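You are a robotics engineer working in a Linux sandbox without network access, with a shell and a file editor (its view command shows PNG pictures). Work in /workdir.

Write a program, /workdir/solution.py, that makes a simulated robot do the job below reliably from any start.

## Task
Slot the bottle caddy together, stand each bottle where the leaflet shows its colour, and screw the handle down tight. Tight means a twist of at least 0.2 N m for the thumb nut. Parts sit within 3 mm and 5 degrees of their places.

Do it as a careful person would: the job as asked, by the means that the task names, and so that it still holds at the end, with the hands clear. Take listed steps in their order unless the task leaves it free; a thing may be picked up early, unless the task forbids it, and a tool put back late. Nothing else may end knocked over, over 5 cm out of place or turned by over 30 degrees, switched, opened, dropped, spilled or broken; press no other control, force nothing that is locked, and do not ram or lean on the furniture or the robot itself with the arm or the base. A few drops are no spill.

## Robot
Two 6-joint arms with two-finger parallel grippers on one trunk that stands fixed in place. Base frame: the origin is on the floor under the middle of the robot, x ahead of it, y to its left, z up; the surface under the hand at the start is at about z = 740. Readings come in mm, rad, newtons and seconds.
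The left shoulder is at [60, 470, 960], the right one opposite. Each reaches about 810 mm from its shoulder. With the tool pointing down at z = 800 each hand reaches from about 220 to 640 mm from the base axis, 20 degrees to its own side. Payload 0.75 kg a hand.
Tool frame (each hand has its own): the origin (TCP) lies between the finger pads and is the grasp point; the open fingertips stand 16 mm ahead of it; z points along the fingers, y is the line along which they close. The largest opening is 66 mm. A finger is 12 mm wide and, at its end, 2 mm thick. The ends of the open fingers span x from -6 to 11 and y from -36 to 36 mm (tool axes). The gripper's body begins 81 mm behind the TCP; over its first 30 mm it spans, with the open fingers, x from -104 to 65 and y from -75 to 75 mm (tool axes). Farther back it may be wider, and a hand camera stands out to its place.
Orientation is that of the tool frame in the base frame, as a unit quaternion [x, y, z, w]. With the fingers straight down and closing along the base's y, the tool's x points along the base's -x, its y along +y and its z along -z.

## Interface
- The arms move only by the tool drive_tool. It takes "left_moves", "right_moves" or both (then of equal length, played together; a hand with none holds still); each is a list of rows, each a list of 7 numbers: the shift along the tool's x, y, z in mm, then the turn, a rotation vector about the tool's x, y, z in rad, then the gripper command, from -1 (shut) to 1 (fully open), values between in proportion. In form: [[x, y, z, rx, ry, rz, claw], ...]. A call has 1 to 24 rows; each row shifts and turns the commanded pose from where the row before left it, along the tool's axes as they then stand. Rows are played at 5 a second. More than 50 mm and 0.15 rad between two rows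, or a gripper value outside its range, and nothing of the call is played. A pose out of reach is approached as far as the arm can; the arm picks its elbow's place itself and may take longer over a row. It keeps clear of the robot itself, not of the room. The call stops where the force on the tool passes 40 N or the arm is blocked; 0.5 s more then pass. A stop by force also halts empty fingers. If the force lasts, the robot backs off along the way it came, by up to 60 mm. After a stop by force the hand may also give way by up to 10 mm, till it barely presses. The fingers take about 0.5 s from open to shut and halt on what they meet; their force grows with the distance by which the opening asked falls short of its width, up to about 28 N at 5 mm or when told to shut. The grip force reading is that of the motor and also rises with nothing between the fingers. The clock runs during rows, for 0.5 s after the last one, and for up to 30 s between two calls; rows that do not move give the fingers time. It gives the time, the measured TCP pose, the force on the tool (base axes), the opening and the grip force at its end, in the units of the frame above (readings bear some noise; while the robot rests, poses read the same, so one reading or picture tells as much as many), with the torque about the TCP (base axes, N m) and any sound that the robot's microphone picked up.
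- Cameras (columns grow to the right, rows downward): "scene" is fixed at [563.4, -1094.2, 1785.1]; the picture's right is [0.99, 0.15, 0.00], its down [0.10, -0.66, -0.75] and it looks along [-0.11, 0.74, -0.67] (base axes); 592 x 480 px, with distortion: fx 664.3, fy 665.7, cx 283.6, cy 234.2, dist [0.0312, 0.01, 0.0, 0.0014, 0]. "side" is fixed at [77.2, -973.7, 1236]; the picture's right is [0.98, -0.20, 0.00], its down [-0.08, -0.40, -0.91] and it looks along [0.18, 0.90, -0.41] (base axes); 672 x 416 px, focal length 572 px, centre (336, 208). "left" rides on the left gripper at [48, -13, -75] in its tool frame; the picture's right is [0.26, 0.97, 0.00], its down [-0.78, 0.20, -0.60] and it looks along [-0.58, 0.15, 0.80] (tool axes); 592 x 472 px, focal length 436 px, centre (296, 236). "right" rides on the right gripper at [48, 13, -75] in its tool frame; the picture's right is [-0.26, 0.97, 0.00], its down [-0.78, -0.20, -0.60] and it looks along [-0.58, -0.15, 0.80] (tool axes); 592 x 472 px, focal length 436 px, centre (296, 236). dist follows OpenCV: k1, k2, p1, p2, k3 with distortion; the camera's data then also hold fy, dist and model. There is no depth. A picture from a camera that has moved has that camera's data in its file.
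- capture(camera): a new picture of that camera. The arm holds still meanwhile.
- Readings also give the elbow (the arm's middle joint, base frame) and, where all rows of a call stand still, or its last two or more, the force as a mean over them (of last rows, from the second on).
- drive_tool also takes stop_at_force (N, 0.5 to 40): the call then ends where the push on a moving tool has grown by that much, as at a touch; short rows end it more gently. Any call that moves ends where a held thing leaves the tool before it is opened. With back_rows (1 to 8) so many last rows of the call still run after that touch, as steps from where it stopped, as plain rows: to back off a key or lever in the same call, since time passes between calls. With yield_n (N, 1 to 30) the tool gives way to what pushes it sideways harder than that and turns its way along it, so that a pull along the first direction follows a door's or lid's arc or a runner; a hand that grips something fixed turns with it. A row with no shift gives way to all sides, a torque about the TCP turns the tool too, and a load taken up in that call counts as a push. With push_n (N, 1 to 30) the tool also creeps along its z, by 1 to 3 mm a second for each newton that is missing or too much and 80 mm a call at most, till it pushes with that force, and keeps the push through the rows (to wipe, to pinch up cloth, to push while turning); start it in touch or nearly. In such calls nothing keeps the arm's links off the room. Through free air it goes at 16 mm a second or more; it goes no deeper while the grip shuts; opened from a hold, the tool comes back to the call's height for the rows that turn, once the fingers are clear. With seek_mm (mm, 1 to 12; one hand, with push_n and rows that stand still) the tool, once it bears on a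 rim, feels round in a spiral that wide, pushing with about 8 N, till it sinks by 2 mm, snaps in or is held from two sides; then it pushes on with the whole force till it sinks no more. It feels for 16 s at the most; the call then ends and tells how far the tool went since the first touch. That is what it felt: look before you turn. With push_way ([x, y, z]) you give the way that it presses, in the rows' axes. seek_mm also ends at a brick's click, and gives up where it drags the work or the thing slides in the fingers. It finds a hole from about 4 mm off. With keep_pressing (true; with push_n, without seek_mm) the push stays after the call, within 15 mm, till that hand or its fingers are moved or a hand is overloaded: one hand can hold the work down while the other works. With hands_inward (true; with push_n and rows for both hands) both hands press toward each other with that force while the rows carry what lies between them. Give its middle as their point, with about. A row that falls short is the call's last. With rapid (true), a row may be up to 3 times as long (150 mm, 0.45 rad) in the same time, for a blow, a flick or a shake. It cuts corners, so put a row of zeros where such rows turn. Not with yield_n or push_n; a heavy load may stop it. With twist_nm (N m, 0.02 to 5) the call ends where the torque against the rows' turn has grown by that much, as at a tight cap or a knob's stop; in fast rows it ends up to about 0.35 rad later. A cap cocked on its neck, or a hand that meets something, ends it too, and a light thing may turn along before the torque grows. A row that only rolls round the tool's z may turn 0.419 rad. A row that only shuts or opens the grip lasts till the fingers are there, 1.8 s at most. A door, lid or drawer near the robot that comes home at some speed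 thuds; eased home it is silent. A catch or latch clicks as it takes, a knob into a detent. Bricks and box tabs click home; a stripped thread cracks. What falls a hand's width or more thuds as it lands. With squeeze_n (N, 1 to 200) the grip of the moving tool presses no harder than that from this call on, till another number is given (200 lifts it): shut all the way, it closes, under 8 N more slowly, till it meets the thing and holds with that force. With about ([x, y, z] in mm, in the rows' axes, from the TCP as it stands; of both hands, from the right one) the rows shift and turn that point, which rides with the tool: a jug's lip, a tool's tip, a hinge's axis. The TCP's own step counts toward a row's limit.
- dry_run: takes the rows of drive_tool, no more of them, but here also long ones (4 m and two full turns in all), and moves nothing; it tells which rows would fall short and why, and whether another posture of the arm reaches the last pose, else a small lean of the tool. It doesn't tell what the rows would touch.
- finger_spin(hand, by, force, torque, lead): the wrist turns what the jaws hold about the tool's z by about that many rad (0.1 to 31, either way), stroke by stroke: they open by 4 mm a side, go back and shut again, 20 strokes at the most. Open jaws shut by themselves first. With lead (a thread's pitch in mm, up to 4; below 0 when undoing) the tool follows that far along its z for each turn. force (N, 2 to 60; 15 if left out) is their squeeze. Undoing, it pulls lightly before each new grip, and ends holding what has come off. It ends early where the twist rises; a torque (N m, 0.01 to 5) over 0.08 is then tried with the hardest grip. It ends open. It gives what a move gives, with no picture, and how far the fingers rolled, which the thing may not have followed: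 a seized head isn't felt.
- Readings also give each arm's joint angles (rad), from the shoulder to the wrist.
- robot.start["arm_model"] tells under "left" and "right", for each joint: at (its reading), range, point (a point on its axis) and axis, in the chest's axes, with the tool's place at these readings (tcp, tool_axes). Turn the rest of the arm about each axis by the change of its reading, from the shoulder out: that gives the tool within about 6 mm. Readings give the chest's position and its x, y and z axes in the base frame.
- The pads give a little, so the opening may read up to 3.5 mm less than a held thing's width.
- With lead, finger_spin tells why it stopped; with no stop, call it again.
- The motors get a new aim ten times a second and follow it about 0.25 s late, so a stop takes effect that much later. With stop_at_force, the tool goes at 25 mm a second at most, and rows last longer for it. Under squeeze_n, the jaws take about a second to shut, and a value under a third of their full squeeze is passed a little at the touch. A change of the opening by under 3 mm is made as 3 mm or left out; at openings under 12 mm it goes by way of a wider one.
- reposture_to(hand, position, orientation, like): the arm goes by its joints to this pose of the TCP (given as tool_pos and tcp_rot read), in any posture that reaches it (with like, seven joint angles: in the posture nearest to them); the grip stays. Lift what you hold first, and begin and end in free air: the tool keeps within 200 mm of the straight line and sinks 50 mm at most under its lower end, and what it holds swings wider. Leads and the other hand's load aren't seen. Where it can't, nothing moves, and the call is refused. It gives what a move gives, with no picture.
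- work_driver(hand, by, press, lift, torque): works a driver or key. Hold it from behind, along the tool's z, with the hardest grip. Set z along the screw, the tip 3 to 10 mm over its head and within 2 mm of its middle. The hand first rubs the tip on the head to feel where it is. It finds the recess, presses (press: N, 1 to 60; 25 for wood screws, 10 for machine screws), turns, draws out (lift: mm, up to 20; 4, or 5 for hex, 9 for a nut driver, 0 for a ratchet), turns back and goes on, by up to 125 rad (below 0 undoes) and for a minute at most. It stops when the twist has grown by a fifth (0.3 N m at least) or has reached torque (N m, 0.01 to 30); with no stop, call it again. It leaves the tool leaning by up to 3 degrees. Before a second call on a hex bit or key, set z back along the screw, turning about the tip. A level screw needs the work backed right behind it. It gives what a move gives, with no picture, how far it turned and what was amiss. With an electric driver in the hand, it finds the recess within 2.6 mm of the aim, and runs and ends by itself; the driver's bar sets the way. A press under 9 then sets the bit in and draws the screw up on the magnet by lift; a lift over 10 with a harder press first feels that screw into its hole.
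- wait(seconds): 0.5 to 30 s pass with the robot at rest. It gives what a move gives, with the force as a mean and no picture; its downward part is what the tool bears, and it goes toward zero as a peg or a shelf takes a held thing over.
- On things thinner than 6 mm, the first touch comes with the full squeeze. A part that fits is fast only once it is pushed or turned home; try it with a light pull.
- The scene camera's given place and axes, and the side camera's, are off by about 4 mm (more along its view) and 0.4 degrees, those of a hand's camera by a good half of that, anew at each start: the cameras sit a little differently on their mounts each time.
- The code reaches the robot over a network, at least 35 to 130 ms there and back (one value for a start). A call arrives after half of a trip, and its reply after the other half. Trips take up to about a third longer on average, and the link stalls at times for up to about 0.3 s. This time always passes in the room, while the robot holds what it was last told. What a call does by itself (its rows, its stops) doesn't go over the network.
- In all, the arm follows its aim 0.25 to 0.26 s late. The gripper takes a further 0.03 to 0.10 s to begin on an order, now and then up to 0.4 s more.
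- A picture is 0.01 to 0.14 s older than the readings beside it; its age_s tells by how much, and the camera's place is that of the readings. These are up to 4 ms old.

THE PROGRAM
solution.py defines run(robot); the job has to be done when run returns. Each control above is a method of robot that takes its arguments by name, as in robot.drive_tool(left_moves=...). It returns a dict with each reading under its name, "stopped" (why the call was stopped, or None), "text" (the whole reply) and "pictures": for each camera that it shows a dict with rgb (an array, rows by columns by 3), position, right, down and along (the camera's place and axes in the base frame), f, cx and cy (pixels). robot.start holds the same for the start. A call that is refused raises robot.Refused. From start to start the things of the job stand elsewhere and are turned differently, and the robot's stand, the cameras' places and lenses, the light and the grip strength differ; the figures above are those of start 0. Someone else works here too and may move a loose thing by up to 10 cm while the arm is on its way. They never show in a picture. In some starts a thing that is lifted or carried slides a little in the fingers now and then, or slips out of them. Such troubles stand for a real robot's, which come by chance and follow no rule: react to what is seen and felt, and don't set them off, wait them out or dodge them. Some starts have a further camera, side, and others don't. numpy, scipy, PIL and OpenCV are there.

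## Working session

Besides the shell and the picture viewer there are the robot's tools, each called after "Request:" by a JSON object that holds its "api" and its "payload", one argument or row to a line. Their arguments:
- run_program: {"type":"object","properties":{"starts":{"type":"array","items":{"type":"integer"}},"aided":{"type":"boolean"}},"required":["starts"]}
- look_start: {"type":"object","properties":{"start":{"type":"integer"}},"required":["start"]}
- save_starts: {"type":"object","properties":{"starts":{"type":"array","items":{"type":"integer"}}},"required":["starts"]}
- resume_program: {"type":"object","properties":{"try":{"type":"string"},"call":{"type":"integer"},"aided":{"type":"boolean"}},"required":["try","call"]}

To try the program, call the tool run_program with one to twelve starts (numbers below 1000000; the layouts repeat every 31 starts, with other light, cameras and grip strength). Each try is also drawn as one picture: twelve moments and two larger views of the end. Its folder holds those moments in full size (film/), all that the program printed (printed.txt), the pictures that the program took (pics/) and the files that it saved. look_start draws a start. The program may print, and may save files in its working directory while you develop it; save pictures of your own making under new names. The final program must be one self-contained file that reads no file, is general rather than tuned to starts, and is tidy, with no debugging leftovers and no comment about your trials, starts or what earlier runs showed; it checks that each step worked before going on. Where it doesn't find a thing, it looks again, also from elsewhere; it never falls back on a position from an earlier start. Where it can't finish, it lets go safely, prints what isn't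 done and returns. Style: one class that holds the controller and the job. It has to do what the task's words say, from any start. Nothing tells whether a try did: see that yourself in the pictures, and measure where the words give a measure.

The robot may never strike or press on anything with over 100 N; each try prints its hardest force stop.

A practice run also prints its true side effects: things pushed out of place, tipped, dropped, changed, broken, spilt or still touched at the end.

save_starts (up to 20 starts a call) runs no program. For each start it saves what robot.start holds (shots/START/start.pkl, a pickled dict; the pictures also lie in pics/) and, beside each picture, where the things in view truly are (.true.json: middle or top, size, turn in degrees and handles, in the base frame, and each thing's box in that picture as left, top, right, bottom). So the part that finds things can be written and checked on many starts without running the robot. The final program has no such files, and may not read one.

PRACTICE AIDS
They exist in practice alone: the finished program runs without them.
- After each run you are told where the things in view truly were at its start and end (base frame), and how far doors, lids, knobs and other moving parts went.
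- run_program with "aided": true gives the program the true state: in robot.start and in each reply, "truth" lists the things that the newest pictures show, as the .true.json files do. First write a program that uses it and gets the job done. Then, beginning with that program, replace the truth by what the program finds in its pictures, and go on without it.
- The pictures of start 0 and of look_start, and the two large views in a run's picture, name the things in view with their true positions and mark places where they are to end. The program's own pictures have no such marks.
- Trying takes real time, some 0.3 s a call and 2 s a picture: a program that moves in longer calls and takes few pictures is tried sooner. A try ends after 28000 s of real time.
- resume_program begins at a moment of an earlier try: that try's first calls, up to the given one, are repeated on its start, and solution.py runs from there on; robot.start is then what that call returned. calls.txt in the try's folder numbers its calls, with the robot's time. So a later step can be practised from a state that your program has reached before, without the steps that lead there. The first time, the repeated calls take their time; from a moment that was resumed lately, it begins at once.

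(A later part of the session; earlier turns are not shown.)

View /workdir/runs/049_start320/film.png

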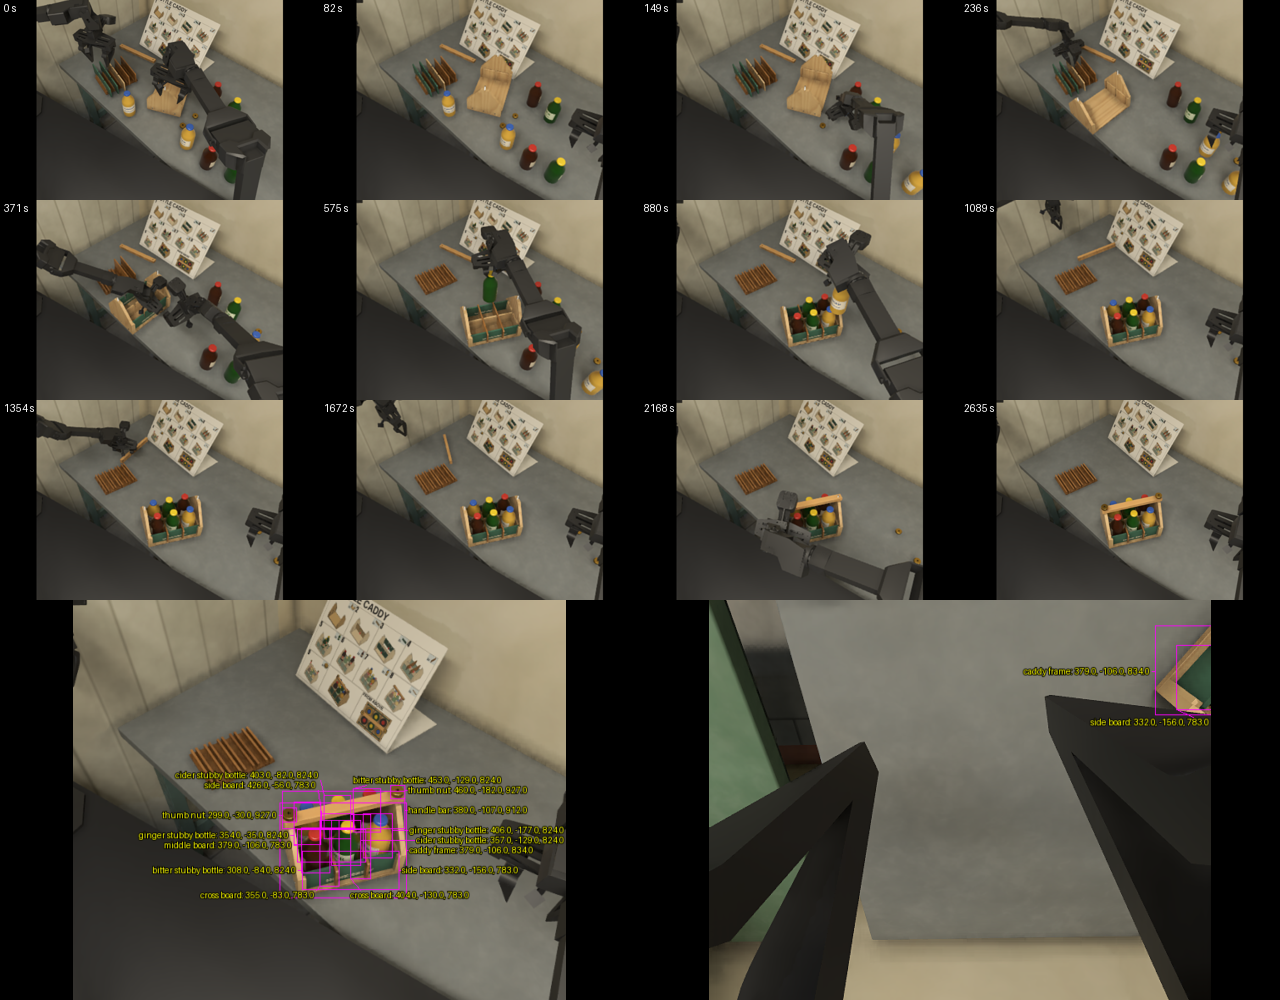

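```bash
cd /workdir && cat runs/049_start320/printed.txt && tail -30 runs/049_start320/calls.txt | cut -c1-260 && ls runs/049_start320 runs/049_start320/film && ls dev
```

```text
Trouble: the left arm finds no clear way
Trouble: the handle is not in its place
Trouble: the left arm finds no clear way
The caddy is assembled, filled and screwed tight.
1485 2594.1 s drive_tool
1486 2595.4 s drive_tool
1487 2596.8 s drive_tool
1488 2598.1 s drive_tool
1489 2599.5 s drive_tool
1490 2600.9 s drive_tool
1491 2602.2 s drive_tool
1492 2603.6 s drive_tool
1493 2605.0 s drive_tool
1494 2606.3 s drive_tool
1495 2607.5 s drive_tool
1496 2608.7 s drive_tool
1497 2610.0 s drive_tool
1498 2610.1 s capture
1499 2611.5 s drive_tool
1500 2612.7 s drive_tool
1501 2614.0 s drive_tool
1502 2615.4 s drive_tool
1503 2616.7 s drive_tool
1504 2618.1 s drive_tool
1505 2619.4 s drive_tool
1506 2620.8 s drive_tool
1507 2622.2 s drive_tool
1508 2623.5 s drive_tool
1509 2624.9 s drive_tool
1510 2626.1 s drive_tool
1511 2628.0 s drive_tool
1512 2628.1 s capture
1513 2633.7 s drive_tool
1514 2634.9 s drive_tool
runs/049_start320:
calls.txt
film
film.png
pics
printed.txt
solution.py

runs/049_start320/film:
00_0s.png
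01_82s.png
02_149s.png
03_236s.png
04_371s.png
05_575s.png
06_880s.png
07_1089s.png
08_1354s.png
09_1672s.png
10_2168s.png
11_2635s.png
all.sh
an1.py
an2.py
an3.py
an4.py
an5.py
an6.py
an7.py
base0.py
bo.py
body.pkl
brief.sh
bs.py
bt.py
col.pkl
col.py
cover.py
crop.py
dbg.py
dims.py
dz.py
e_motion.old
ed.py
f2.py
f3.py
fake.py
fb.py
fc.py
fd.py
fd.sh
fit1.pkl
fit1.py
fit2.pkl
fit2.py
fitb.py
fitn.py
front.pkl
geo0.py
keep
lay.py
leaf.pkl
lg.sh
lk.py
m0.pkl
m1.pkl
m2.pkl
m4.pkl
m5.pkl
m6.pkl
m_b.py
m_drop.py
m_n.py
m_p.py
m_q.py
m_res.py
m_survey.py
mk.py
off.py
p1.py
p2.py
p3.py
p4.py
p5.py
p6.py
p7.py
p8.py
p_body.py
p_lift.py
py
rect.py
res.py
resc.py
s1.py
s2.py
sheet.py
src_bak1
src_bak2
src_bak3
src_bak4
src_bak5
src_bak6
src_bak7
st.py
stress.py
t1.py
t10.py
t11.py
t12.py
t13.py
t14.py
t15.py
t16.py
t17.py
t18.py
t19.py
t2.py
t20.py
t3.pkl
t3.py
t4.pkl
t4.py
t5.py
t6.py
t7.py
t8.py
t9.py
tab.py
top.py
tr.py
truth.pkl
wd.py
```

```bash
cd /workdir && cat > dev/endcheck.py <<'EOF'
import re, sys, numpy as np
def check(text):
    for line in text.strip().splitlines():
        start, rest = line.split(':', 1)
        items = [(m[0].strip(), np.array(eval(m[1])), float(m[2])) for m in re.findall(r'([a-z ]+) middle (\[[^\]]*\]), turned (-?[\d.]+)', rest)]
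        f = [i for i in items if i[0] == 'caddy frame'][0]
        a = np.radians(f[2]); R = np.array([[np.cos(a), np.sin(a)], [-np.sin(a), np.cos(a)]])
        worst = {}; cells = []
        for n, p, t in items:
            q = R @ (p[:2] - f[1][:2]); d = (t - f[2] + 45) % 90 - 45
            if n == 'side board': e = np.abs(q) - [0, 68]; z = 783
            elif n == 'middle board': e = q; z = 783
            elif n == 'cross board': e = np.abs(q) - [33.7, 0]; z = 783
            elif n == 'handle bar': e = q; z = 912
            elif n == 'thumb nut': e = np.abs(q) - [111, 0]; d = 0; z = 927
            elif 'bottle' in n:
                c = np.array([round(q[0] / 67.4) * 67.4, np.sign(q[1]) * 33.7]); e = q - c; d = 0; z = 824
                cells.append((int(np.sign(q[1])), round(q[0] / 67.4), n[0])); n = 'bottle'
            else: continue
            k = n.split()[-1]; w = worst.get(k, (0, 0))
            worst[k] = (max(w[0], np.linalg.norm([*e, p[2] - z])), max(w[1], abs(d)))
        cells.sort()
        print(start, ' '.join(f'{k} {v[0]:.1f}mm/{v[1]:.0f}deg' for k, v in worst.items()), ''.join(c[2] for c in cells))
check(sys.stdin.read())
EOF
cat > /tmp/e049.txt <<'EOF'
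316: caddy frame middle [374.0, -57.0, 834.0], turned -94.0 degrees; side board middle [306.0, -52.0, 783.0], turned -94.0 degrees; side board middle [442.0, -62.0, 783.0], turned -94.0 degrees; middle board middle [374.0, -57.0, 783.0], turned -94.0 degrees; cross board middle [377.0, -23.0, 783.0], turned -4.0 degrees; cross board middle [372.0, -90.0, 783.0], turned -5.0 degrees; bitter stubby bottle middle [346.0, 13.0, 824.0], turned 171.0 degrees; bitter stubby bottle middle [404.0, -126.0, 824.0], turned -33.0 degrees; cider stubby bottle middle [341.0, -54.0, 824.0], turned 154.0 degrees; cider stubby bottle middle [408.0, -60.0, 824.0], turned 92.0 degrees; ginger stubby bottle middle [335.0, -121.0, 824.0], turned -150.0 degrees; ginger stubby bottle middle [412.0, 9.0, 824.0], turned 96.0 degrees; handle bar middle [374.0, -57.0, 912.0], turned -94.0 degrees; thumb nut middle [366.0, -168.0, 927.0], turned -30.0 degrees; thumb nut middle [382.0, 54.0, 927.0], turned -88.0 degrees
317: caddy frame middle [345.0, -60.0, 834.0], turned -89.0 degrees; side board middle [278.0, -60.0, 783.0], turned -89.0 degrees; side board middle [413.0, -59.0, 783.0], turned -89.0 degrees; middle board middle [345.0, -59.0, 783.0], turned -89.0 degrees; cross board middle [345.0, -26.0, 783.0], turned 0.0 degrees; cross board middle [346.0, -93.0, 783.0], turned 0.0 degrees; bitter stubby bottle middle [312.0, 9.0, 824.0], turned 178.0 degrees; bitter stubby bottle middle [381.0, -127.0, 824.0], turned -1.0 degrees; cider stubby bottle middle [379.0, -60.0, 824.0], turned -33.0 degrees; cider stubby bottle middle [312.0, -60.0, 824.0], turned -173.0 degrees; ginger stubby bottle middle [312.0, -125.0, 824.0], turned -159.0 degrees; ginger stubby bottle middle [379.0, 9.0, 824.0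], turned -19.0 degrees; handle bar middle [346.0, -61.0, 912.0], turned -89.0 degrees; thumb nut middle [344.0, 51.0, 927.0], turned 0.0 degrees; thumb nut middle [347.0, -171.0, 927.0], turned 131.0 degrees
318: caddy frame middle [320.0, -26.0, 834.0], turned -115.0 degrees; side board middle [381.0, -54.0, 783.0], turned 65.0 degrees; side board middle [258.0, 2.0, 783.0], turned -114.0 degrees; middle board middle [320.0, -26.0, 783.0], turned -115.0 degrees; cross board middle [334.0, 5.0, 783.0], turned -25.0 degrees; cross board middle [305.0, -57.0, 783.0], turned -25.0 degrees; bitter stubby bottle middle [318.0, 51.0, 824.0], turned -37.0 degrees; bitter stubby bottle middle [322.0, -102.0, 824.0], turned -156.0 degrees; cider stubby bottle middle [352.0, -40.0, 824.0], turned -22.0 degrees; cider stubby bottle middle [290.0, -11.0, 824.0], turned -168.0 degrees; ginger stubby bottle middle [261.0, -73.0, 824.0], turned -137.0 degrees; ginger stubby bottle middle [379.0, 21.0, 824.0], turned 73.0 degrees; handle bar middle [320.0, -27.0, 912.0], turned 65.0 degrees; thumb nut middle [273.0, -127.0, 927.0], turned -134.0 degrees; thumb nut middle [366.0, 75.0, 927.0], turned 26.0 degrees
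319: caddy frame middle [425.0, -144.0, 834.0], turned 126.0 degrees; side board middle [370.0, -185.0, 783.0], turned -54.0 degrees; side board middle [480.0, -104.0, 783.0], turned -54.0 degrees; middle board middle [425.0, -144.0, 783.0], turned -54.0 degrees; cross board middle [445.0, -172.0, 783.0], turned -144.0 degrees; cross board middle [405.0, -117.0, 783.0], turned -143.0 degrees; bitter stubby bottle middle [492.0, -178.0, 824.0], turned -160.0 degrees; bitter stubby bottle middle [357.0, -109.0, 824.0], turned 170.0 degrees; cider stubby bottle middle [452.0, -122.0, 824.0], turned -89.0 degrees; cider stubby bottle middle [397.0, -164.0, 824.0], turned -57.0 degrees; ginger stubby bottle middle [438.0, -219.0, 824.0], turned -113.0 degrees; ginger stubby bottle middle [413.0, -69.0, 824.0], turned 45.0 degrees; handle bar middle [424.0, -143.0, 912.0], turned -54.0 degrees; thumb nut middle [359.0, -54.0, 927.0], turned -130.0 degrees; thumb nut middle [491.0, -233.0, 927.0], turned -106.0 degrees
320: caddy frame middle [379.0, -106.0, 834.0], turned 137.0 degrees; side board middle [426.0, -56.0, 783.0], turned -44.0 degrees; side board middle [332.0, -156.0, 783.0], turned -43.0 degrees; middle board middle [379.0, -106.0, 783.0], turned -43.0 degrees; cross board middle [404.0, -130.0, 783.0], turned -133.0 degrees; cross board middle [355.0, -83.0, 783.0], turned 47.0 degrees; bitter stubby bottle middle [308.0, -84.0, 824.0], turned 168.0 degrees; bitter stubby bottle middle [453.0, -129.0, 824.0], turned 5.0 degrees; cider stubby bottle middle [403.0, -82.0, 824.0], turned 99.0 degrees; cider stubby bottle middle [357.0, -129.0, 824.0], turned -117.0 degrees; ginger stubby bottle middle [354.0, -35.0, 824.0], turned -102.0 degrees; ginger stubby bottle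 middle [406.0, -177.0, 824.0], turned -146.0 degrees; handle bar middle [380.0, -107.0, 912.0], turned 137.0 degrees; thumb nut middle [299.0, -30.0, 927.0], turned -159.0 degrees; thumb nut middle [460.0, -182.0, 927.0], turned 124.0 degrees
321: caddy frame middle [366.0, -54.0, 834.0], turned -84.0 degrees; side board middle [298.0, -61.0, 783.0], turned 96.0 degrees; side board middle [433.0, -46.0, 783.0], turned -84.0 degrees; middle board middle [365.0, -54.0, 783.0], turned -84.0 degrees; cross board middle [362.0, -20.0, 783.0], turned -174.0 degrees; cross board middle [369.0, -88.0, 783.0], turned -174.0 degrees; bitter stubby bottle middle [405.0, -118.0, 824.0], turned 148.0 degrees; bitter stubby bottle middle [326.0, 11.0, 824.0], turned 159.0 degrees; cider stubby bottle middle [333.0, -57.0, 824.0], turned -163.0 degrees; cider stubby bottle middle [400.0, -50.0, 824.0], turned 73.0 degrees; ginger stubby bottle middle [392.0, 16.0, 824.0], turned -90.0 degrees; ginger stubby bottle middle [339.0, -126.0, 824.0], turned -42.0 degrees; handle bar middle [366.0, -55.0, 912.0], turned -84.0 degrees; thumb nut middle [354.0, 57.0, 927.0], turned -21.0 degrees; thumb nut middle [377.0, -164.0, 927.0], turned -84.0 degrees
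322: caddy frame middle [349.0, -127.0, 834.0], turned 124.0 degrees; side board middle [292.0, -164.0, 783.0], turned -57.0 degrees; side board middle [406.0, -89.0, 783.0], turned -56.0 degrees; middle board middle [349.0, -127.0, 783.0], turned -56.0 degrees; cross board middle [368.0, -155.0, 783.0], turned 34.0 degrees; cross board middle [331.0, -99.0, 783.0], turned 34.0 degrees; bitter stubby bottle middle [284.0, -87.0, 824.0], turned 96.0 degrees; bitter stubby bottle middle [415.0, -165.0, 824.0], turned -44.0 degrees; cider stubby bottle middle [378.0, -108.0, 824.0], turned 75.0 degrees; cider stubby bottle middle [321.0, -145.0, 824.0], turned 32.0 degrees; ginger stubby bottle middle [339.0, -51.0, 824.0], turned 50.0 degrees; ginger stubby bottle middle [359.0, -201.0, 824.0], turned -99.0 degrees; handle bar middle [349.0, -128.0, 912.0], turned 123.0 degrees; thumb nut middle [288.0, -34.0, 927.0], turned -144.0 degrees; thumb nut middle [411.0, -219.0, 927.0], turned 121.0 degrees
323: caddy frame middle [338.0, -12.0, 834.0], turned 96.0 degrees; side board middle [270.0, -20.0, 783.0], turned -84.0 degrees; side board middle [406.0, -5.0, 783.0], turned -84.0 degrees; middle board middle [338.0, -13.0, 783.0], turned -84.0 degrees; cross board middle [334.0, 21.0, 783.0], turned -174.0 degrees; cross board middle [342.0, -46.0, 783.0], turned 6.0 degrees; bitter stubby bottle middle [297.0, 51.0, 824.0], turned 75.0 degrees; bitter stubby bottle middle [380.0, -77.0, 824.0], turned -141.0 degrees; cider stubby bottle middle [303.0, -16.0, 824.0], turned 93.0 degrees; cider stubby bottle middle [371.0, -9.0, 824.0], turned -21.0 degrees; ginger stubby bottle middle [366.0, 60.0, 824.0], turned 175.0 degrees; ginger stubby bottle middle [311.0, -84.0,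 824.0], turned 132.0 degrees; handle bar middle [338.0, -13.0, 912.0], turned -84.0 degrees; thumb nut middle [351.0, -122.0, 927.0], turned 23.0 degrees; thumb nut middle [326.0, 98.0, 927.0], turned 153.0 degrees
EOF
python dev/endcheck.py < /tmp/e049.txt; sed -n 1,140p src/a_geometry.py | cut -c1-170
```

```text
316 board 0.8mm/1deg bottle 1.2mm/0deg bar 0.0mm/0deg nut 0.4mm/0deg bcggcb
317 board 1.5mm/1deg bottle 3.0mm/0deg bar 1.4mm/0deg nut 0.9mm/0deg bcggcb
318 board 1.0mm/1deg bottle 1.7mm/0deg bar 1.0mm/0deg nut 1.0mm/0deg bcggcb
319 board 1.0mm/1deg bottle 2.2mm/0deg bar 1.4mm/0deg nut 1.1mm/0deg bcggcb
320 board 1.1mm/1deg bottle 2.4mm/0deg bar 1.4mm/0deg nut 1.2mm/0deg bcggcb
321 board 1.1mm/0deg bottle 1.6mm/0deg bar 1.0mm/0deg nut 0.7mm/0deg bcggcb
322 board 1.2mm/1deg bottle 3.0mm/0deg bar 1.0mm/1deg nut 1.4mm/0deg bcggcb
323 board 1.0mm/0deg bottle 2.1mm/0deg bar 1.0mm/0deg nut 1.5mm/0deg bcggcb
"""Slots the bottle caddy together, fills it as the leaflet shows, and screws the handle down.

The hand cameras match shape models to their pictures. One Kalman filter holds the places of all
things together with the errors of both arms, so that each look improves both. Lengths are in mm.
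"""
from contextlib import suppress
from functools import cache
from itertools import permutations, product
from types import SimpleNamespace

import cv2
import numpy as np
from numpy.linalg import inv, norm
from scipy.interpolate import PchipInterpolator
from scipy.ndimage import map_coordinates
from scipy.sparse.csgraph import dijkstra
from scipy.spatial import ConvexHull
from scipy.spatial.transform import Rotation

TABLE = 740.0
HANDS = ("left", "right")
OTHER = {"left": "right", "right": "left"}
SIDE = {"left": 1, "right": -1}
JOINT_SIGNS = {"left": np.array([-1, 1, 1, -1, 1, -1]), "right": np.ones(6)}
UPPER_ARM, ELBOW_BEND, FOREARM, HAND = np.hypot(59.55, 300), np.arctan2(59.55, 300), 300.0, 199.7
JOINT_LOW = np.array([-2.2, -1.3, 0.42, -2.6, 0.2, -2.96])
JOINT_HIGH = np.array([2.2, 1.22, 2.75, 2.6, 2.14, 2.96])
STIFFNESS = np.array([43.0, 290, 200, 12, 130, 10])
OPENING = 66.0
DEG = np.pi / 180
UP = np.array([0.0, 0, 1])


# ---------------------------------------------------------------- poses and kinematics

def pose(x=0.0, y=0.0, z=0.0, yaw=0.0, pitch=0.0, roll=0.0):
    """The pose at a place, turned about z, then about its own y, then about its own x."""
    (cz, cy, cx), (sz, sy, sx) = np.cos([yaw, pitch, roll]), np.sin([yaw, pitch, roll])
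    return np.array([[cz * cy, cz * sy * sx - sz * cx, cz * sy * cx + sz * sx, x],
                     [sz * cy, sz * sy * sx + cz * cx, sz * sy * cx - cz * sx, y],
                     [-sy, cy * sx, cy * cx, z],
                     [0, 0, 0, 1]])


def pose_of(turn, place):
    out = np.eye(4)
    out[:3, :3], out[:3, 3] = turn, place
    return out


def step_pose(step):
    """The pose after a shift step[:3] and a turn by the rotation vector step[3:]."""
    return pose_of(Rotation.from_rotvec(step[3:]).as_matrix(), step[:3])


def step_between(first, second):
    change = inv(first) @ second
    return np.r_[change[:3, 3], Rotation.from_matrix(change[:3, :3]).as_rotvec()]


def stride(first, second):
    step = step_between(first, second)
    return max(norm(step[:3]), 300 * norm(step[3:]))


def blend(first, second, part):
    return first @ step_pose(step_between(first, second) * part)


def raised(at, height):
    return pose(z=height) @ at


def carry(at, points):
    return np.asarray(points) @ at[:3, :3].T + at[:3, 3]


def heading(at):
    return np.arctan2(at[1, 0], at[0, 0])


def tilt(at):
    return np.arccos(np.clip(at[2, 2], -1, 1))


def lies(at):
    return tilt(at) > 1


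def wrap(angle, period=2 * np.pi):
    return (angle + period / 2) % period - period / 2


def unit(vectors):
    return vectors / (norm(vectors, axis=-1, keepdims=True) + 1e-12)


def adjoint(at):
    """Takes a small step in a pose's own axes to a twist about the origin."""
    turn = at[:3, :3]
    return np.block([[turn, np.cross(at[:3, 3], turn.T).T], [np.zeros((3, 3)), turn]])


def pointing(yaw, lean=0.0, roll=0.0):
    """A tool that points down with its camera facing yaw, its fingers leaning that way by lean."""
    return pose(yaw=yaw, pitch=-lean, roll=roll) @ pose(pitch=np.pi)


def shoulder(hand):
    return pose(60, 470 * SIDE[hand], 960)


def links(root, q):
    """The frame at each joint, from the shoulder at root out, and last the tool."""
    base = root @ pose(yaw=q[0])
    upper = base @ pose(pitch=q[1] + ELBOW_BEND)
    fore = upper @ pose(z=UPPER_ARM, pitch=q[2] - ELBOW_BEND)
    rolled = fore @ pose(z=FOREARM, yaw=q[3])
    wrist = rolled @ pose(pitch=q[4])
    return base, upper, fore, rolled, wrist, wrist @ pose(z=HAND, yaw=q[5])


def forward(root, q):
    return links(root, q)[5]


def joint_twists(root, q):
    frames = links(root, q)
    axes = np.array([frame[:3, axis] for frame, axis in zip(frames, (2, 1, 1, 2, 1, 2))])
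    return np.hstack([np.cross([frame[:3, 3] for frame in frames], axes), axes]).T


def inverse(root, tool):
    """Joint angles for a tool pose; beyond reach they stretch the arm toward it."""
    tool = inv(root) @ tool
    wrist = tool[:3, 3] - HAND * tool[:3, 2]
    bend = np.arccos(np.clip((wrist @ wrist - UPPER_ARM ** 2 - FOREARM ** 2) / (2 * UPPER_ARM * FOREARM), -1, 1))
    swing = np.arctan2(wrist[1], wrist[0])
    rise = (np.arctan2(np.hypot(wrist[0], wrist[1]), wrist[2])
            - np.arctan2(FOREARM * np.sin(bend), UPPER_ARM + FOREARM * np.cos(bend)))
```

```bash
cd /workdir && wc -l src/* && grep -n "    def " src/h_job.py src/g_choosing.py src/f_motion.py | cut -c1-150
```

```text
   171 src/a_geometry.py
   253 src/b_shapes.py
   326 src/c_vision.py
   422 src/d_filter.py
   296 src/e_looking.py
   221 src/f_motion.py
   302 src/g_choosing.py
   507 src/h_job.py
  2498 total
src/h_job.py:4:    def reparent(self, thing, parent, spread):
src/h_job.py:7:    def confirm(self, hand, thing):
src/h_job.py:20:    def take_hold(self, hand, thing, grip, how=None):
src/h_job.py:44:    def line_up(self, hand, thing, local):
src/h_job.py:52:    def holds(self, hand):
src/h_job.py:55:    def let_go(self, hand):
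src/h_job.py:63:    def attach(self, hand, thing, grip):
src/h_job.py:72:    def pick(self, plan):
src/h_job.py:84:    def lift(self, hand, thing, grip, path):
src/h_job.py:91:    def check_load(self, hand):
src/h_job.py:100:    def misfit(self, thing, at):
src/h_job.py:107:    def jostle_frame(self, shift):
src/h_job.py:110:    def watch(self, hand, hands, slip=0.1):
src/h_job.py:118:    def approach(self, hand, seat):
src/h_job.py:129:    def lower(self, hand, seat, turn, stops, hands):
src/h_job.py:160:    def leave(self, hand, seat, turn, hands):
src/h_job.py:170:    def deliver(self, hand, seat):
src/h_job.py:188:    def centre(self, hand, seat, turn, hands):
src/h_job.py:211:    def regrip(self, hand, nut, aside=0):
src/h_job.py:225:    def twist(self, hand):
src/h_job.py:235:    def run_down(self, hand, nut):
src/h_job.py:249:    def screw(self, hand, nut):
src/h_job.py:263:    def park(self, thing, seats, keep_out=()):
src/h_job.py:281:    def stand_up(self, thing):
src/h_job.py:291:    def hand_over(self, giver, seat):
src/h_job.py:308:    def bring(self, hand, seat):
src/h_job.py:319:    def retrieve(self, thing):
src/h_job.py:330:    def tick_off(self, thing, seat):
src/h_job.py:334:    def next_seat(self, kind):
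src/h_job.py:337:    def open_seats(self, *kinds):
src/h_job.py:340:    def in_the_way(self, frames, sites):
src/h_job.py:350:    def drag(self, hand, grip, path):
src/h_job.py:365:    def draw_out_stand(self):
src/h_job.py:381:    def foresee(self, terrain, later, drags):
src/h_job.py:390:    def make_workplace(self):
src/h_job.py:410:    def fill(self, seat):
src/h_job.py:432:    def tidy(self):
src/h_job.py:442:    def assemble(self):
src/h_job.py:458:    def recover(self):
src/h_job.py:473:    def withdraw(self, hand):
src/h_job.py:481:    def attempt(self, step, *arguments):
src/h_job.py:490:    def work(self):
src/g_choosing.py:4:    def make_seats(self):
src/g_choosing.py:23:    def loose(self, *kinds):
src/g_choosing.py:26:    def at_seat(self, thing, seat):
src/g_choosing.py:29:    def nearer(self, thing):
src/g_choosing.py:32:    def ease(self, kind, places, seat=None):
src/g_choosing.py:38:    def stance(self, hand, how, tool, leaving, free, obstacles, limit):
src/g_choosing.py:51:    def way_off(self, hand, thing):
src/g_choosing.py:69:    def ways(self, hand, thing, grip, seat, limit, since=None, spare=0.0):
src/g_choosing.py:94:    def taking(self, thing):
src/g_choosing.py:99:    def choose(self, things, seat, limit=45.0):
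src/g_choosing.py:117:    def choose_rearing(self, thing, limit=60.0):
src/g_choosing.py:140:    def choose_stray_grip(self, thing, limit=60.0):
src/g_choosing.py:153:    def seating_grips(self, hand, thing, seat):
src/g_choosing.py:160:    def choose_meeting(self, giver, seat, limit=120.0):
src/g_choosing.py:191:    def overhang(self, points):
src/g_choosing.py:195:    def spots(self, thing, keep_out):
src/g_choosing.py:214:    def choose_spot(self, thing, seats, keep_out=()):
src/g_choosing.py:234:    def workplace_costs(self, frames, kinds):
src/g_choosing.py:257:    def berth_gaps(self, thing, frames):
src/g_choosing.py:260:    def terrain(self):
src/g_choosing.py:280:    def stage_charts(self, terrain):
src/g_choosing.py:292:    def choose_drag(self, end, path, but):
src/f_motion.py:4:    def drive(self, hand, aims, turn=0.147, **options):
src/f_motion.py:22:    def load(self, hand):
src/f_motion.py:25:    def presses(self, hand):
src/f_motion.py:28:    def synchronise(self, hand):
src/f_motion.py:39:    def follow(self, hand, path, push=None, **options):
src/f_motion.py:59:    def trim(self, hand):
src/f_motion.py:69:    def move(self, hand, targets, step=15.0, push=None, **options):
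src/f_motion.py:78:    def roll(self, hand, angle, step=0.4, **options):
src/f_motion.py:87:    def set_claw(self, hand, width):
src/f_motion.py:93:    def obstacles(self, but=()):
src/f_motion.py:97:    def laden(self, hand, q, width=None):
src/f_motion.py:103:    def room(self, hand, q, obstacles, enough, width=None):
src/f_motion.py:109:    def waypoints(self, hand, start, goal):
src/f_motion.py:121:    def route(self, hand, goal, berth):
src/f_motion.py:136:        def clear(q):
src/f_motion.py:143:        def passable(first, second):
src/f_motion.py:168:    def span(self, hand, first, second):
src/f_motion.py:173:    def try_travel(self, hand, target):
src/f_motion.py:187:    def travel(self, hand, target):
src/f_motion.py:191:    def rest(self, hand):
src/f_motion.py:196:    def vantages(self, hand, sights, beside=(), distances=(240, 320, 400), leans=(-20, 0, 20, 40)):
src/f_motion.py:218:    def face(self, hand, sights, **options):
```

```bash
cd /workdir && sed -n 1,262p src/h_job.py
```

```text
    # ------------------------------------------------------------ handling things

    def reparent(self, thing, parent, spread):
        self.anchor(thing, parent, inv(self.where(parent)) @ self.where(thing), spread)

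    def confirm(self, hand, thing):
        """Looks whether a thing is where it was thought to be, and searches for it if it is not."""
        views = [self.look(hand)]
        if thing in views[0].seen or thing.parent in HANDS:
            return thing in views[0].seen
        thing = self.stand if thing.parent is self.stand else thing
        if self.face(hand, [(thing, self.where(thing))], distances=(400, 480), leans=(-20, -5, 10)):
            views.append(self.snap(hand))
        if self.astray(thing) or not self.find(thing, views):
            thing.lost = True
            self.survey()
        return False

    def take_hold(self, hand, thing, grip, how=None):
        """Shuts the fingers on a thing, with a look at it first. False if it has moved or escaped them."""
        arm, expected = self.arms[hand], self.where(thing) @ grip
        arm.how, self.venture = how or HANDLING[thing.kind], (hand, expected)
        self.rest(OTHER[hand])
        self.set_claw(hand, arm.how.opening)
        self.travel(hand, expected @ pose(z=-arm.how.back))
        arm.way_out = self.tool(hand)
        self.loosen(thing, 0.2 * self.play(thing))
        if not self.confirm(hand, thing):
            return False
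        if norm(step_between(expected, self.where(thing) @ grip) * IN_MM) > 4:
            self.move(hand, self.where(thing) @ grip @ pose(z=13 - arm.how.back))
            self.look(hand)
        if arm.how.opening < arm.how.width + 6:
            self.line_up(hand, thing, grip @ pose(z=-28))
        if self.move(hand, grounded(self.where(thing) @ grip), 10):
            self.set_claw(hand, 0)
            if self.holds(hand):
                return True
        self.snags.append(self.venture)
        self.let_go(hand)
        return False

    def line_up(self, hand, thing, local):
        """Brings the tool along its axis to a pose near a thing, till the fingers are centred there."""
        for _ in range(4):
            self.move(hand, self.where(thing) @ local @ [pose(z=-12), np.eye(4)], 7)
            self.look(hand)
            if abs(step_between(self.tool(hand), self.where(thing) @ local)[1]) < 0.7:
                break

    def holds(self, hand):
        return self.arms[hand].how.width - 4.5 < self.width(hand) < self.arms[hand].how.opening - 3

    def let_go(self, hand):
        """Opens the fingers and takes them clear."""
        arm = self.arms[hand]
        arm.held = None
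        self.set_claw(hand, arm.how.opening)
        tool = self.tool(hand)
        self.move(hand, tool @ pose(z=-arm.how.back) if arm.how.axial else raised(tool, RETREAT), 10)

    def attach(self, hand, thing, grip):
        """Notes that a thing is now held; the pads have centred it, and have squared it unless it is a bottle."""
        free = thing.kind in BOTTLES
        off = step_between(grip, inv(self.where(thing)) @ self.tool(hand)) * [1, 0, 1, free, 1, free]
        local = inv(squared(thing.kind, grip) @ step_pose(off))
        self.anchor(thing, hand, local, resting(thing.kind, 0, 0.6 * grip[0, 1]))
        self.loosen(thing, 0.3 * self.play(thing))
        self.arms[hand].held = thing

    def pick(self, plan):
        """Grips a thing and lifts it, and notes where it can be put back. False if it was not got hold of."""
        hand, arm, thing = plan.hand, self.arms[plan.hand], plan.thing
        if not self.take_hold(hand, thing, plan.grip):
            return False
        tool = self.tool(hand, arm.goal)
        path, local = self.way_off(hand, thing)[1] @ tool, thing.local @ plan.grip @ inv(squared(thing.kind, plan.grip))
        if thing.kind == "nut" or not (thing.parent is self.frame or self.astray(thing)):
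            thing.home = spot_for(thing.kind, thing.parent, pose(*(path[-1] - tool)[:2, 3]) @ local)
        self.lift(hand, thing, plan.grip, path)
        return True

    def lift(self, hand, thing, grip, path):
        self.attach(hand, thing, grip)
        self.arms[hand].way_out = path[-1]
        if not self.move(hand, path, 10) and not self.move(hand, path[-1], 10):
            raise RuntimeError(f"the {hand} arm can't lift the {thing.kind}")
        self.watch(hand, [hand])

    def check_load(self, hand):
        arm = self.arms[hand]
        if arm.held and not self.holds(hand):
            thing, arm.held = arm.held, None
            self.reparent(thing, None, 0)
            thing.lost, thing.fell_at, self.venture = True, thing.local[:3, 3], None
            arm.way_out = raised(self.tool(hand), RETREAT)
            raise RuntimeError(f"the {thing.kind} slipped out of the {hand} hand")

    def misfit(self, thing, at):
        """How far a thing's lower ends lie beside and above those of a pose, at the most."""
        ends = np.outer((-1, 1), (0 if thing.shape.round else thing.shape.high[0], 0, 0))
        misses = [carry(inv(at @ turn) @ self.where(thing), ends) - ends for turn in (np.eye(4), pose(yaw=np.pi))]
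        miss = min(misses, key=norm)
        return norm(miss[:, :2], axis=1).max(), miss[:, 2].max()

    def jostle_frame(self, shift):
        self.loosen(self.frame, np.diag(np.square([shift, shift, 0, 0, 0, shift / 100])))

    def watch(self, hand, hands, slip=0.1):
        """Looks at a held thing, which may have shifted in the fingers, with some hands."""
        self.check_load(hand)
        self.loosen(self.arms[hand].held, slip * self.play(self.arms[hand].held))
        self.jostle_frame(0.3)
        for each in hands:
            self.look(each)

    def approach(self, hand, seat):
        """Carries a held thing to above a seat, and gives the turn in which it is to go in."""
        thing = self.arms[hand].held
        self.rest(OTHER[hand])
        for _, turn in self.ways(hand, thing, inv(thing.local), seat, 60, self.tool(hand), 8)[:5]:
            self.venture = (hand, self.where(seat) @ turn @ inv(thing.local))
            if self.try_travel(hand, raised(self.venture[1], seat.entry)):
                self.arms[hand].way_out = self.tool(hand)
                return turn
        raise RuntimeError(f"the {hand} arm can't bring the {thing.kind} to its place")

    def lower(self, hand, seat, turn, stops, hands):
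        """Takes a held thing down from stop to stop, and back up by one where it catches.

        Each stop is come to from above, also to aim anew, as the joints' friction is then always the same.
        """
        thing, index, aims, at = self.arms[hand].held, 0, 0, turn
        for _ in range(30):
            if seat.parent and seat.parent.misses > 1:
                raise RuntimeError(f"the {seat.parent.kind} is not where it was")
            height, allowed = stops[index]
            path = [grounded(raised(self.where(seat) @ at, height or -3) @ inv(thing.local))]
            q = inverse(self.arms[hand].root, path[0])
            if self.room(hand, q, self.obstacles([thing]), 0, self.width(hand)) < -3:
                raise RuntimeError(f"the {thing.kind} has shifted too far in the fingers")
            if height and (self.tool(hand) - path[0])[2, 3] < 5:
                path.insert(0, raised(path[0], 10))
            if not self.move(hand, path, 7, np.zeros(3)):
                raise RuntimeError(f"the {hand} arm was stopped")
            self.watch(hand, hands)
            beside, above = self.misfit(thing, raised(self.where(seat) @ at, height))
            if index and above > (5.5 if height else allowed):
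                index, aims = index - 1, 0
                at = pose(*self.rng.normal(0, 0.3 * stops[index][1], 2)) @ turn
                self.loosen(thing, 4 * self.play(thing))
            elif height == 0:
                return
            else:
                self.trim(hand)
                index, aims = (index, aims + 1) if beside > allowed and aims < 4 else (index + 1, 0)
        raise RuntimeError(f"the {thing.kind} does not go into its place")

    def leave(self, hand, seat, turn, hands):
        """Lets go of a thing that rests in a seat, and tells whether it is seen there."""
        thing, at = self.arms[hand].held, self.where(seat) @ turn
        at[:2, 3] = self.where(thing)[:2, 3]
        self.anchor(thing, None, at, 0)
        self.reparent(thing, seat.parent, 0)
        self.loosen(thing, 0.5 * self.play(thing))
        self.let_go(hand)
        return any([thing in self.look(each).seen for each in hands])

    def deliver(self, hand, seat):
        """Carries a held thing to a seat and leaves it there; where it has to fit, the other hand watches."""
        thing, hands = self.arms[hand].held, [hand]
        turn = self.approach(hand, seat)
        if seat.parent:
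            at, root = self.where(seat) @ turn, self.arms[hand].root
            beside = arm_parts(hand, root, inverse(root, at @ inv(thing.local)), self.width(hand))
            sights = [(thing, raised(at, seat.stops[0][0])), (thing, at), (seat.parent, self.where(seat.parent))]
            if self.face(OTHER[hand], sights, beside=beside):
                hands.insert(0, OTHER[hand])
            self.watch(hand, hands, 0.1 if thing.shape.round else 4)
        self.lower(hand, seat, turn, seat.stops, hands)
        if thing.kind == "nut" and seat.parent:
            self.arms[hand].held = None
            self.anchor(thing, self.frame, seat.local, resting("nut", 0.3, 0))
            return self.screw(hand, thing)
        return (self.centre if thing.kind in BOTTLES and seat.parent else self.leave)(hand, seat, turn, hands)

    def centre(self, hand, seat, turn, hands):
        """Leaves a bottle in its cell, and sets it anew till it stands in the middle. Tells whether it does.

        It is measured better when it stands free than when it is held, so each new aim allows for the difference.
        """
        thing, choice, misses = self.arms[hand].held, grips(seat.kind), []
        tools = (choice.turns[:, None] @ choice.tools).reshape(-1, 4, 4)
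        grip = min(tools, key=lambda tool: stride(tool, inv(thing.local)))
        for allowed in (1.3, 1.3, 1.5, 1.7, 2, 2.3):
            if misses:
                self.move(hand, self.where(thing) @ grip, 10)
                self.set_claw(hand, 0)
                self.attach(hand, thing, grip)
                aim = np.sum(misses[1:], 0) / (len(misses) - 0.8) + np.zeros(2)
                self.lower(hand, seat, pose(*aim.clip(-3, 3)) @ turn, seat.stops[-2:], hands)
            held = inv(self.where(seat)) @ self.where(thing)
            if not self.leave(hand, seat, turn, hands):
                break
            if self.misfit(thing, self.where(seat))[0] < allowed:
                return True
            misses.append((held - inv(self.where(seat)) @ self.where(thing))[:2, 3])
        return False

    def regrip(self, hand, nut, aside=0):
        """Opens the fingers, turns them back, and shuts them on a nut on its stud, off its axis by aside."""
        self.set_claw(hand, HANDLING["nut"].opening)
        self.move(hand, raised(self.tool(hand), 7), 10)
        self.roll(hand, -STROKE)
        self.jostle_frame(1)
        if nut not in self.look(hand).seen and nut.misses > 1:
            raise RuntimeError("the nut is not seen on its stud")
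        at, grip = self.where(nut), grips("nut").tools[0]
        self.move(hand, at @ pose(yaw=heading(inv(at) @ self.tool(hand)) - heading(grip)) @ grip @ pose(aside), 10)
        self.set_claw(hand, 0)
        if self.width(hand) < HANDLING["nut"].width / 2:
            raise RuntimeError("the fingers miss the nut on its stud")

    def twist(self, hand):
        """Turns a gripped nut on in small steps while the pads stay on it, and gives the greatest twist read."""
        width, most = self.width(hand), 0
        for _ in range(13):
            self.roll(hand, self.arms[hand].goal[5] + 0.05, 0.03)
            most = max(most, abs(self.reading[f"{hand}_moment"][2]))
            if most > FIRM or self.width(hand) < width - 1.5:
                break
        return most

    def run_down(self, hand, nut):
        """Turns a nut that is gripped on its stud stroke by stroke till it is down, and gives the twist on it."""
        for _ in range(14):
            start = self.joints(hand)[5]
            free = self.roll(hand, STROKE, twist_nm=0.1)
            sunk = (self.joints(hand)[5] - start) * PITCH / (2 * np.pi)
            nut.local = raised(nut.local, max(-sunk, HANDLE_TOP - nut.local[2, 3]))
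            self.loosen(nut, np.diag([0, 0, 0.5, 0, 0, 0]))
            self.regrip(hand, nut)
            twist = 0 if free else self.twist(hand)
            if twist > SNUG:
                return twist
        raise RuntimeError("the nut does not run down")

    def screw(self, hand, nut):
        """Screws a gripped nut down, lets go of it, and tells whether it is down and tight.

        Where the pads slip too soon, they grip off its middle, so that their edges catch in the knurl.
        """
        self.rest(OTHER[hand])
        twist = self.run_down(hand, nut)
        for aside in (0, 0, 1.5, 2.5, 2, 3):
            if twist <= FIRM:
                self.regrip(hand, nut, aside)
                twist = max(twist, self.twist(hand))
        self.let_go(hand)
        return nut in self.look(hand).seen and nut.local[2, 3] < HANDLE_TOP + 2 and twist > TIGHT
```

```bash
cd /workdir && sed -n 262,510p src/h_job.py
```

```text
    def park(self, thing, seats, keep_out=()):
        """Moves a thing to a free place on the table, if it can; a bottle that bars the way to it goes first."""
        for _ in range(4):
            plan, spot = self.choose_spot(thing, seats, keep_out)
            if plan is None:
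                at, root = self.where(thing) @ pose(z=HANDLING[thing.kind].pinch), self.arms[self.nearer(thing)].root
                far = outreach(root, at) - 5 if thing.kind in BOTTLES and not lies(at) else np.inf
                before = pose(*60 * unit((root - at)[:2, 3])) @ at
                bars = [other for other in self.loose(*BOTTLES) if outreach(before, self.where(other)) < 150
                        and outreach(root, self.where(other)) < far and not lies(other.local)]
                if not any(self.park(other, self.open_seats(other.kind), [*keep_out, (thing.shape, before, 130)])
                           for other in sorted(bars, key=lambda other: outreach(before, self.where(other)))):
                    break
            elif self.pick(plan):
                self.deliver(plan.hand, spot)
                return True
        return False

    def stand_up(self, thing):
        """Tips a fallen bottle up by its cap, which pivots between the pads."""
        hand, tools, end = self.choose_rearing(thing)
        if hand and self.take_hold(hand, thing, tools[0]):
            at = self.where(thing)
            self.move(hand, at @ tools[1:], 10, np.zeros(3))
            self.anchor(thing, None, pose(*(at @ end)[:2, 3], TABLE), resting(thing.kind, 10, 0))
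            self.let_go(hand)
            self.confirm(hand, thing)

    def hand_over(self, giver, seat):
        """Passes a board or the handle on its way to a seat to the other hand, and gives the one that then holds it."""
        taker, thing = OTHER[giver], self.arms[giver].held
        self.arms[giver].how = pinching(self.arms[giver].how.width)
        at, grip = self.choose_meeting(giver, seat)
        if at is None:
            raise RuntimeError(f"the {giver} hand can't pass the {thing.kind} on")
        self.rest(taker)
        self.travel(giver, at @ inv(thing.local))
        self.watch(giver, [giver, taker] if self.face(taker, [(thing, at)]) else [giver], 4)
        if not self.take_hold(taker, thing, grip, pinching(HANDLING[thing.kind].width)):
            return giver
        self.attach(taker, thing, grip)
        self.let_go(giver)
        self.watch(taker, [taker, giver])
        return taker

    def bring(self, hand, seat):
        """Delivers a held thing, by way of the other hand if it is held amiss for that."""
        thing = self.arms[hand].held
        for _ in range(5):
            grip = inv(thing.local)
            if thing.kind in ROUND or (abs(grip[2, 1]) < 0.5 and self.ways(hand, thing, grip, seat, 60)):
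                self.arms[hand].how = HANDLING[thing.kind]
                return self.deliver(hand, seat)
            hand = self.hand_over(hand, seat)
        raise RuntimeError(f"no hand gets a good grip on the {thing.kind}")

    def retrieve(self, thing):
        """Picks up a board that has gone astray and seats it, or the handle and puts it back."""
        if self.face(self.nearer(thing), [(thing, self.where(thing))]):
            self.look(self.nearer(thing))
        hand, grip, how = self.choose_stray_grip(thing)
        if hand and self.take_hold(hand, thing, grip, how):
            self.lift(hand, thing, grip, [raised(self.tool(hand), 75)])
            seat = self.next_seat(thing.kind) if thing.kind in BOARDS else thing.home
            if self.bring(hand, seat):
                self.tick_off(thing, seat)

    def tick_off(self, thing, seat):
        if (np.array(self.misfit(thing, self.where(seat))) < (2.5, 2)).all():
            seat.thing = thing

    def next_seat(self, kind):
        return max(self.open_seats(kind), key=lambda seat: self.where(seat)[0, 3])

    def open_seats(self, *kinds):
        return [seat for seat in self.seats if seat.kind in kinds and seat.thing is None]

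    def in_the_way(self, frames, sites):
        """The zone that the frame needs on its way through some poses and at some sites, and the things in it."""
        zone = [(shape_of("berth"), at, gap) for poses, gap in ((frames, 25), (sites, ELBOW_ROOM + 10)) for at in poses]
        things = []
        for thing in self.loose(*BOTTLES) + self.loose("handle", "nut"):
            gaps, need = self.berth_gaps(thing, frames), ELBOW_ROOM * (thing.kind in BOTTLES)
            if gaps.min() < min(gaps[0] - 3, 20) or self.berth_gaps(thing, sites).min() < need:
                things.append(thing)
        return zone, things

    def drag(self, hand, grip, path):
        """Pulls the frame along by one wall, then looks where it has got to."""
        if not self.take_hold(hand, self.frame, grip):
            return
        arm, tools = self.arms[hand], self.where(self.frame) @ inv(path[0]) @ path @ grip
        self.follow(hand, [inverse(arm.root, tool) for tool in tools], 4 * unit((tools[-1] - tools[0])[:3, 3]))
        arm.goal, arm.way = self.joints(hand), np.zeros(6)
        self.follow(hand, [self.true_joints(hand)], np.zeros(3))
        at = self.tool(hand) @ inv(grip)
        self.anchor(self.frame, None, pose(*at[:2, 3], TABLE, heading(at)), resting("frame", 8, 0.08))
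        self.let_go(hand)
        self.look(hand)
        if self.face(hand, [(self.frame, self.where(self.frame))], distances=(340, 420)):
            self.confirm(hand, self.frame)

    def draw_out_stand(self):
        """Slides the stand a little away from the robot, by one of its boards, if another is too near to be taken."""
        at, boards = self.where(self.stand), [thing for thing in self.known(*BOARDS) if thing.parent is self.stand]
        way = np.clip([245 - self.where(thing)[0, 3] for thing in boards], 0, 30).max(initial=0)
        if way < 15 or self.stand_moved or not self.has_room(self.stand, pose(way + 15) @ at):
            return
        plans = [self.choose([thing], spot_for(thing.kind, None, pose(way) @ self.where(thing))) for thing in boards]
        plan = min(filter(None, plans), key=lambda plan: plan.cost + abs(plan.thing.local[1, 3]) / 20, default=None)
        if plan and self.take_hold(plan.hand, plan.thing, plan.grip):
            before, self.stand_moved = self.tool(plan.hand), True
            self.move(plan.hand, pose(way) @ before, 5, np.zeros(3))
            self.stand.local = pose(*(self.tool(plan.hand) - before)[:2, 3]) @ self.stand.local
            self.loosen(self.stand, self.play(self.stand))
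            self.let_go(plan.hand)
            self.confirm(plan.hand, self.stand)

    def foresee(self, terrain, later, drags):
        """The poses through which the frame goes by some drags and in the later stages, and where it is worked on."""
        frames, sites = [self.where(self.frame)], []
        for stage in (*later, None):
            frames += [at for _, path in drags for at in path[2::2]]
            sites.append(frames[-1])
            drags = next(iter(drag_plans(terrain, *stage, frames[-1])), []) if stage else []
        return np.array(frames), np.array(sites)

    def make_workplace(self):
        """Brings the frame to where the arms reach the next seats to be filled, and clears the table round it."""
        self.draw_out_stand()
        terrain = self.terrain()
        stage, *later = self.stage_charts(terrain)
        for count in range(14):
            for drags in (*drag_plans(terrain, *stage, self.where(self.frame), 2 + count / 2), []):
                hold = drags and self.choose_drag(*drags[0], self.in_the_way(*self.foresee(terrain, [], drags))[1])
                if hold:
                    break
            frames, sites = self.foresee(terrain, later, drags)
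            (zone, things), self.site = self.in_the_way(frames, sites), sites[-1]
            for thing in things:
                self.park(thing, self.open_seats(thing.kind), zone)
            if not drags:
                return
            hold = self.choose_drag(*drags[0], [])
            if hold:
                self.drag(*hold, drags[0][1])

    def fill(self, seat):
        """One attempt to get a part into a seat, by way of the table where that is much easier."""
        inside = [thing for thing in self.loose() if thing.parent is self.frame and self.at_seat(thing, seat)]
        things, around = inside or self.loose(seat.kind), [(shape_of("berth"), self.where(self.frame), 45)]
        if not things:
            raise RuntimeError(f"can't find the {seat.kind}")
        plan = self.choose(things, seat) if things[0].kind == seat.kind else None
        if plan is None or seat.kind not in BOARDS:
            thing = plan.thing if plan else min(things, key=lambda thing: outreach(self.where(thing), self.where(seat)))
            least = self.ease(seat.kind, self.where(seat), seat).min()
            if plan is None or (plan.cost > least + 11 and not thing.home):
                if self.park(thing, [seat] if thing.kind == seat.kind else self.open_seats(thing.kind), around):
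                    return
        if plan is None:
            raise RuntimeError(f"no hand can take the {seat.kind} to its place")
        if inside and seat.kind == "nut":
            done = self.take_hold(plan.hand, plan.thing, plan.grip) and self.screw(plan.hand, plan.thing)
        else:
            done = self.pick(plan) and self.deliver(plan.hand, seat)
        if done:
            self.tick_off(plan.thing, seat)

    def tidy(self):
        """Searches for bottles that are no longer seen, and picks up what has fallen, where there is room."""
        if any(thing.misses > 2 and not thing.parent for thing in self.known(*BOTTLES)):
            self.survey()
        for thing in self.known() * 3:
            if self.astray(thing):
                self.retrieve(thing)
            elif thing.kind in BOTTLES and not thing.lost and lies(thing.local):
                self.stand_up(thing)

    def assemble(self):
        """Fills the open seats in the leaflet's order, except that a board that can't be got at waits for others."""
        self.tidy()
        for kinds in STAGES:
            settled = any(thing.parent for thing in self.known(*BOTTLES)) or any(map(self.astray, self.known(*BOARDS)))
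            if self.open_seats(*kinds) and not settled:
                self.make_workplace()
            for kind in sorted(kinds, key=lambda kind: kind in BOARDS and all(map(self.astray, self.loose(kind)))):
                for _ in range(8):
                    if self.open_seats(kind):
                        self.tidy()
                    if self.open_seats(kind):
                        self.fill(self.next_seat(kind))
                if self.open_seats(kind):
                    raise RuntimeError(f"the {kind} is not in its place")

    def recover(self):
        """Notes where something has failed, takes the hands out, and puts back what one of them still holds."""
        if self.venture:
            self.snags.append(self.venture)
        for hand, arm in self.arms.items():
            if self.load(hand) > 1 and outreach(arm.root, self.tool(hand)) > arm.reach - 25:
                arm.reach -= 20
            if arm.way_out is not None:
                self.set_claw(hand, 0 if arm.held else arm.how.opening)
                self.move(hand, pose_of(self.tool(hand)[:3, :3], arm.way_out[:3, 3]), 10)
        for hand, arm in self.arms.items():
            if arm.held:
                self.bring(hand, arm.held.home)
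        self.venture = None

    def withdraw(self, hand):
        """Lowers what a hand still holds till it bears on something, lets go, and takes the hand clear."""
        thing = self.arms[hand].held
        if thing:
            self.move(hand, raised(self.tool(hand), TABLE - self.where(thing)[2, 3]), 5, np.zeros(3), stop_at_force=15)
            self.let_go(hand)
        self.rest(hand)

    def attempt(self, step, *arguments):
        """Tells whether a step went through, and prints the trouble if it didn't."""
        try:
            step(*arguments)
        except (RuntimeError, self.robot.Refused) as trouble:
            print(f"Trouble: {trouble}")
            return False
        return True

    def work(self):
        """Does the job. After a trouble it looks anew and goes on, till several troubles come with no progress."""
        setbacks, left = [], None
        while left != [] and setbacks.count(left) < 5:
            if self.attempt(self.recover) and self.attempt(self.survey, not setbacks):
                self.seats = self.seats or self.make_seats()
                self.attempt(self.assemble)
            left = [seat.kind for seat in self.open_seats(*HANDLING)] if self.seats else ["all parts"]
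            setbacks.append(left)
        if left:
            self.attempt(self.recover)
        for hand in HANDS * 2:
            self.attempt(self.withdraw, hand)
        print(f"Not in place: {', '.join(left)}." if left else "The caddy is assembled, filled and screwed tight.")


def run(robot):
    Caddy(robot).work()
```

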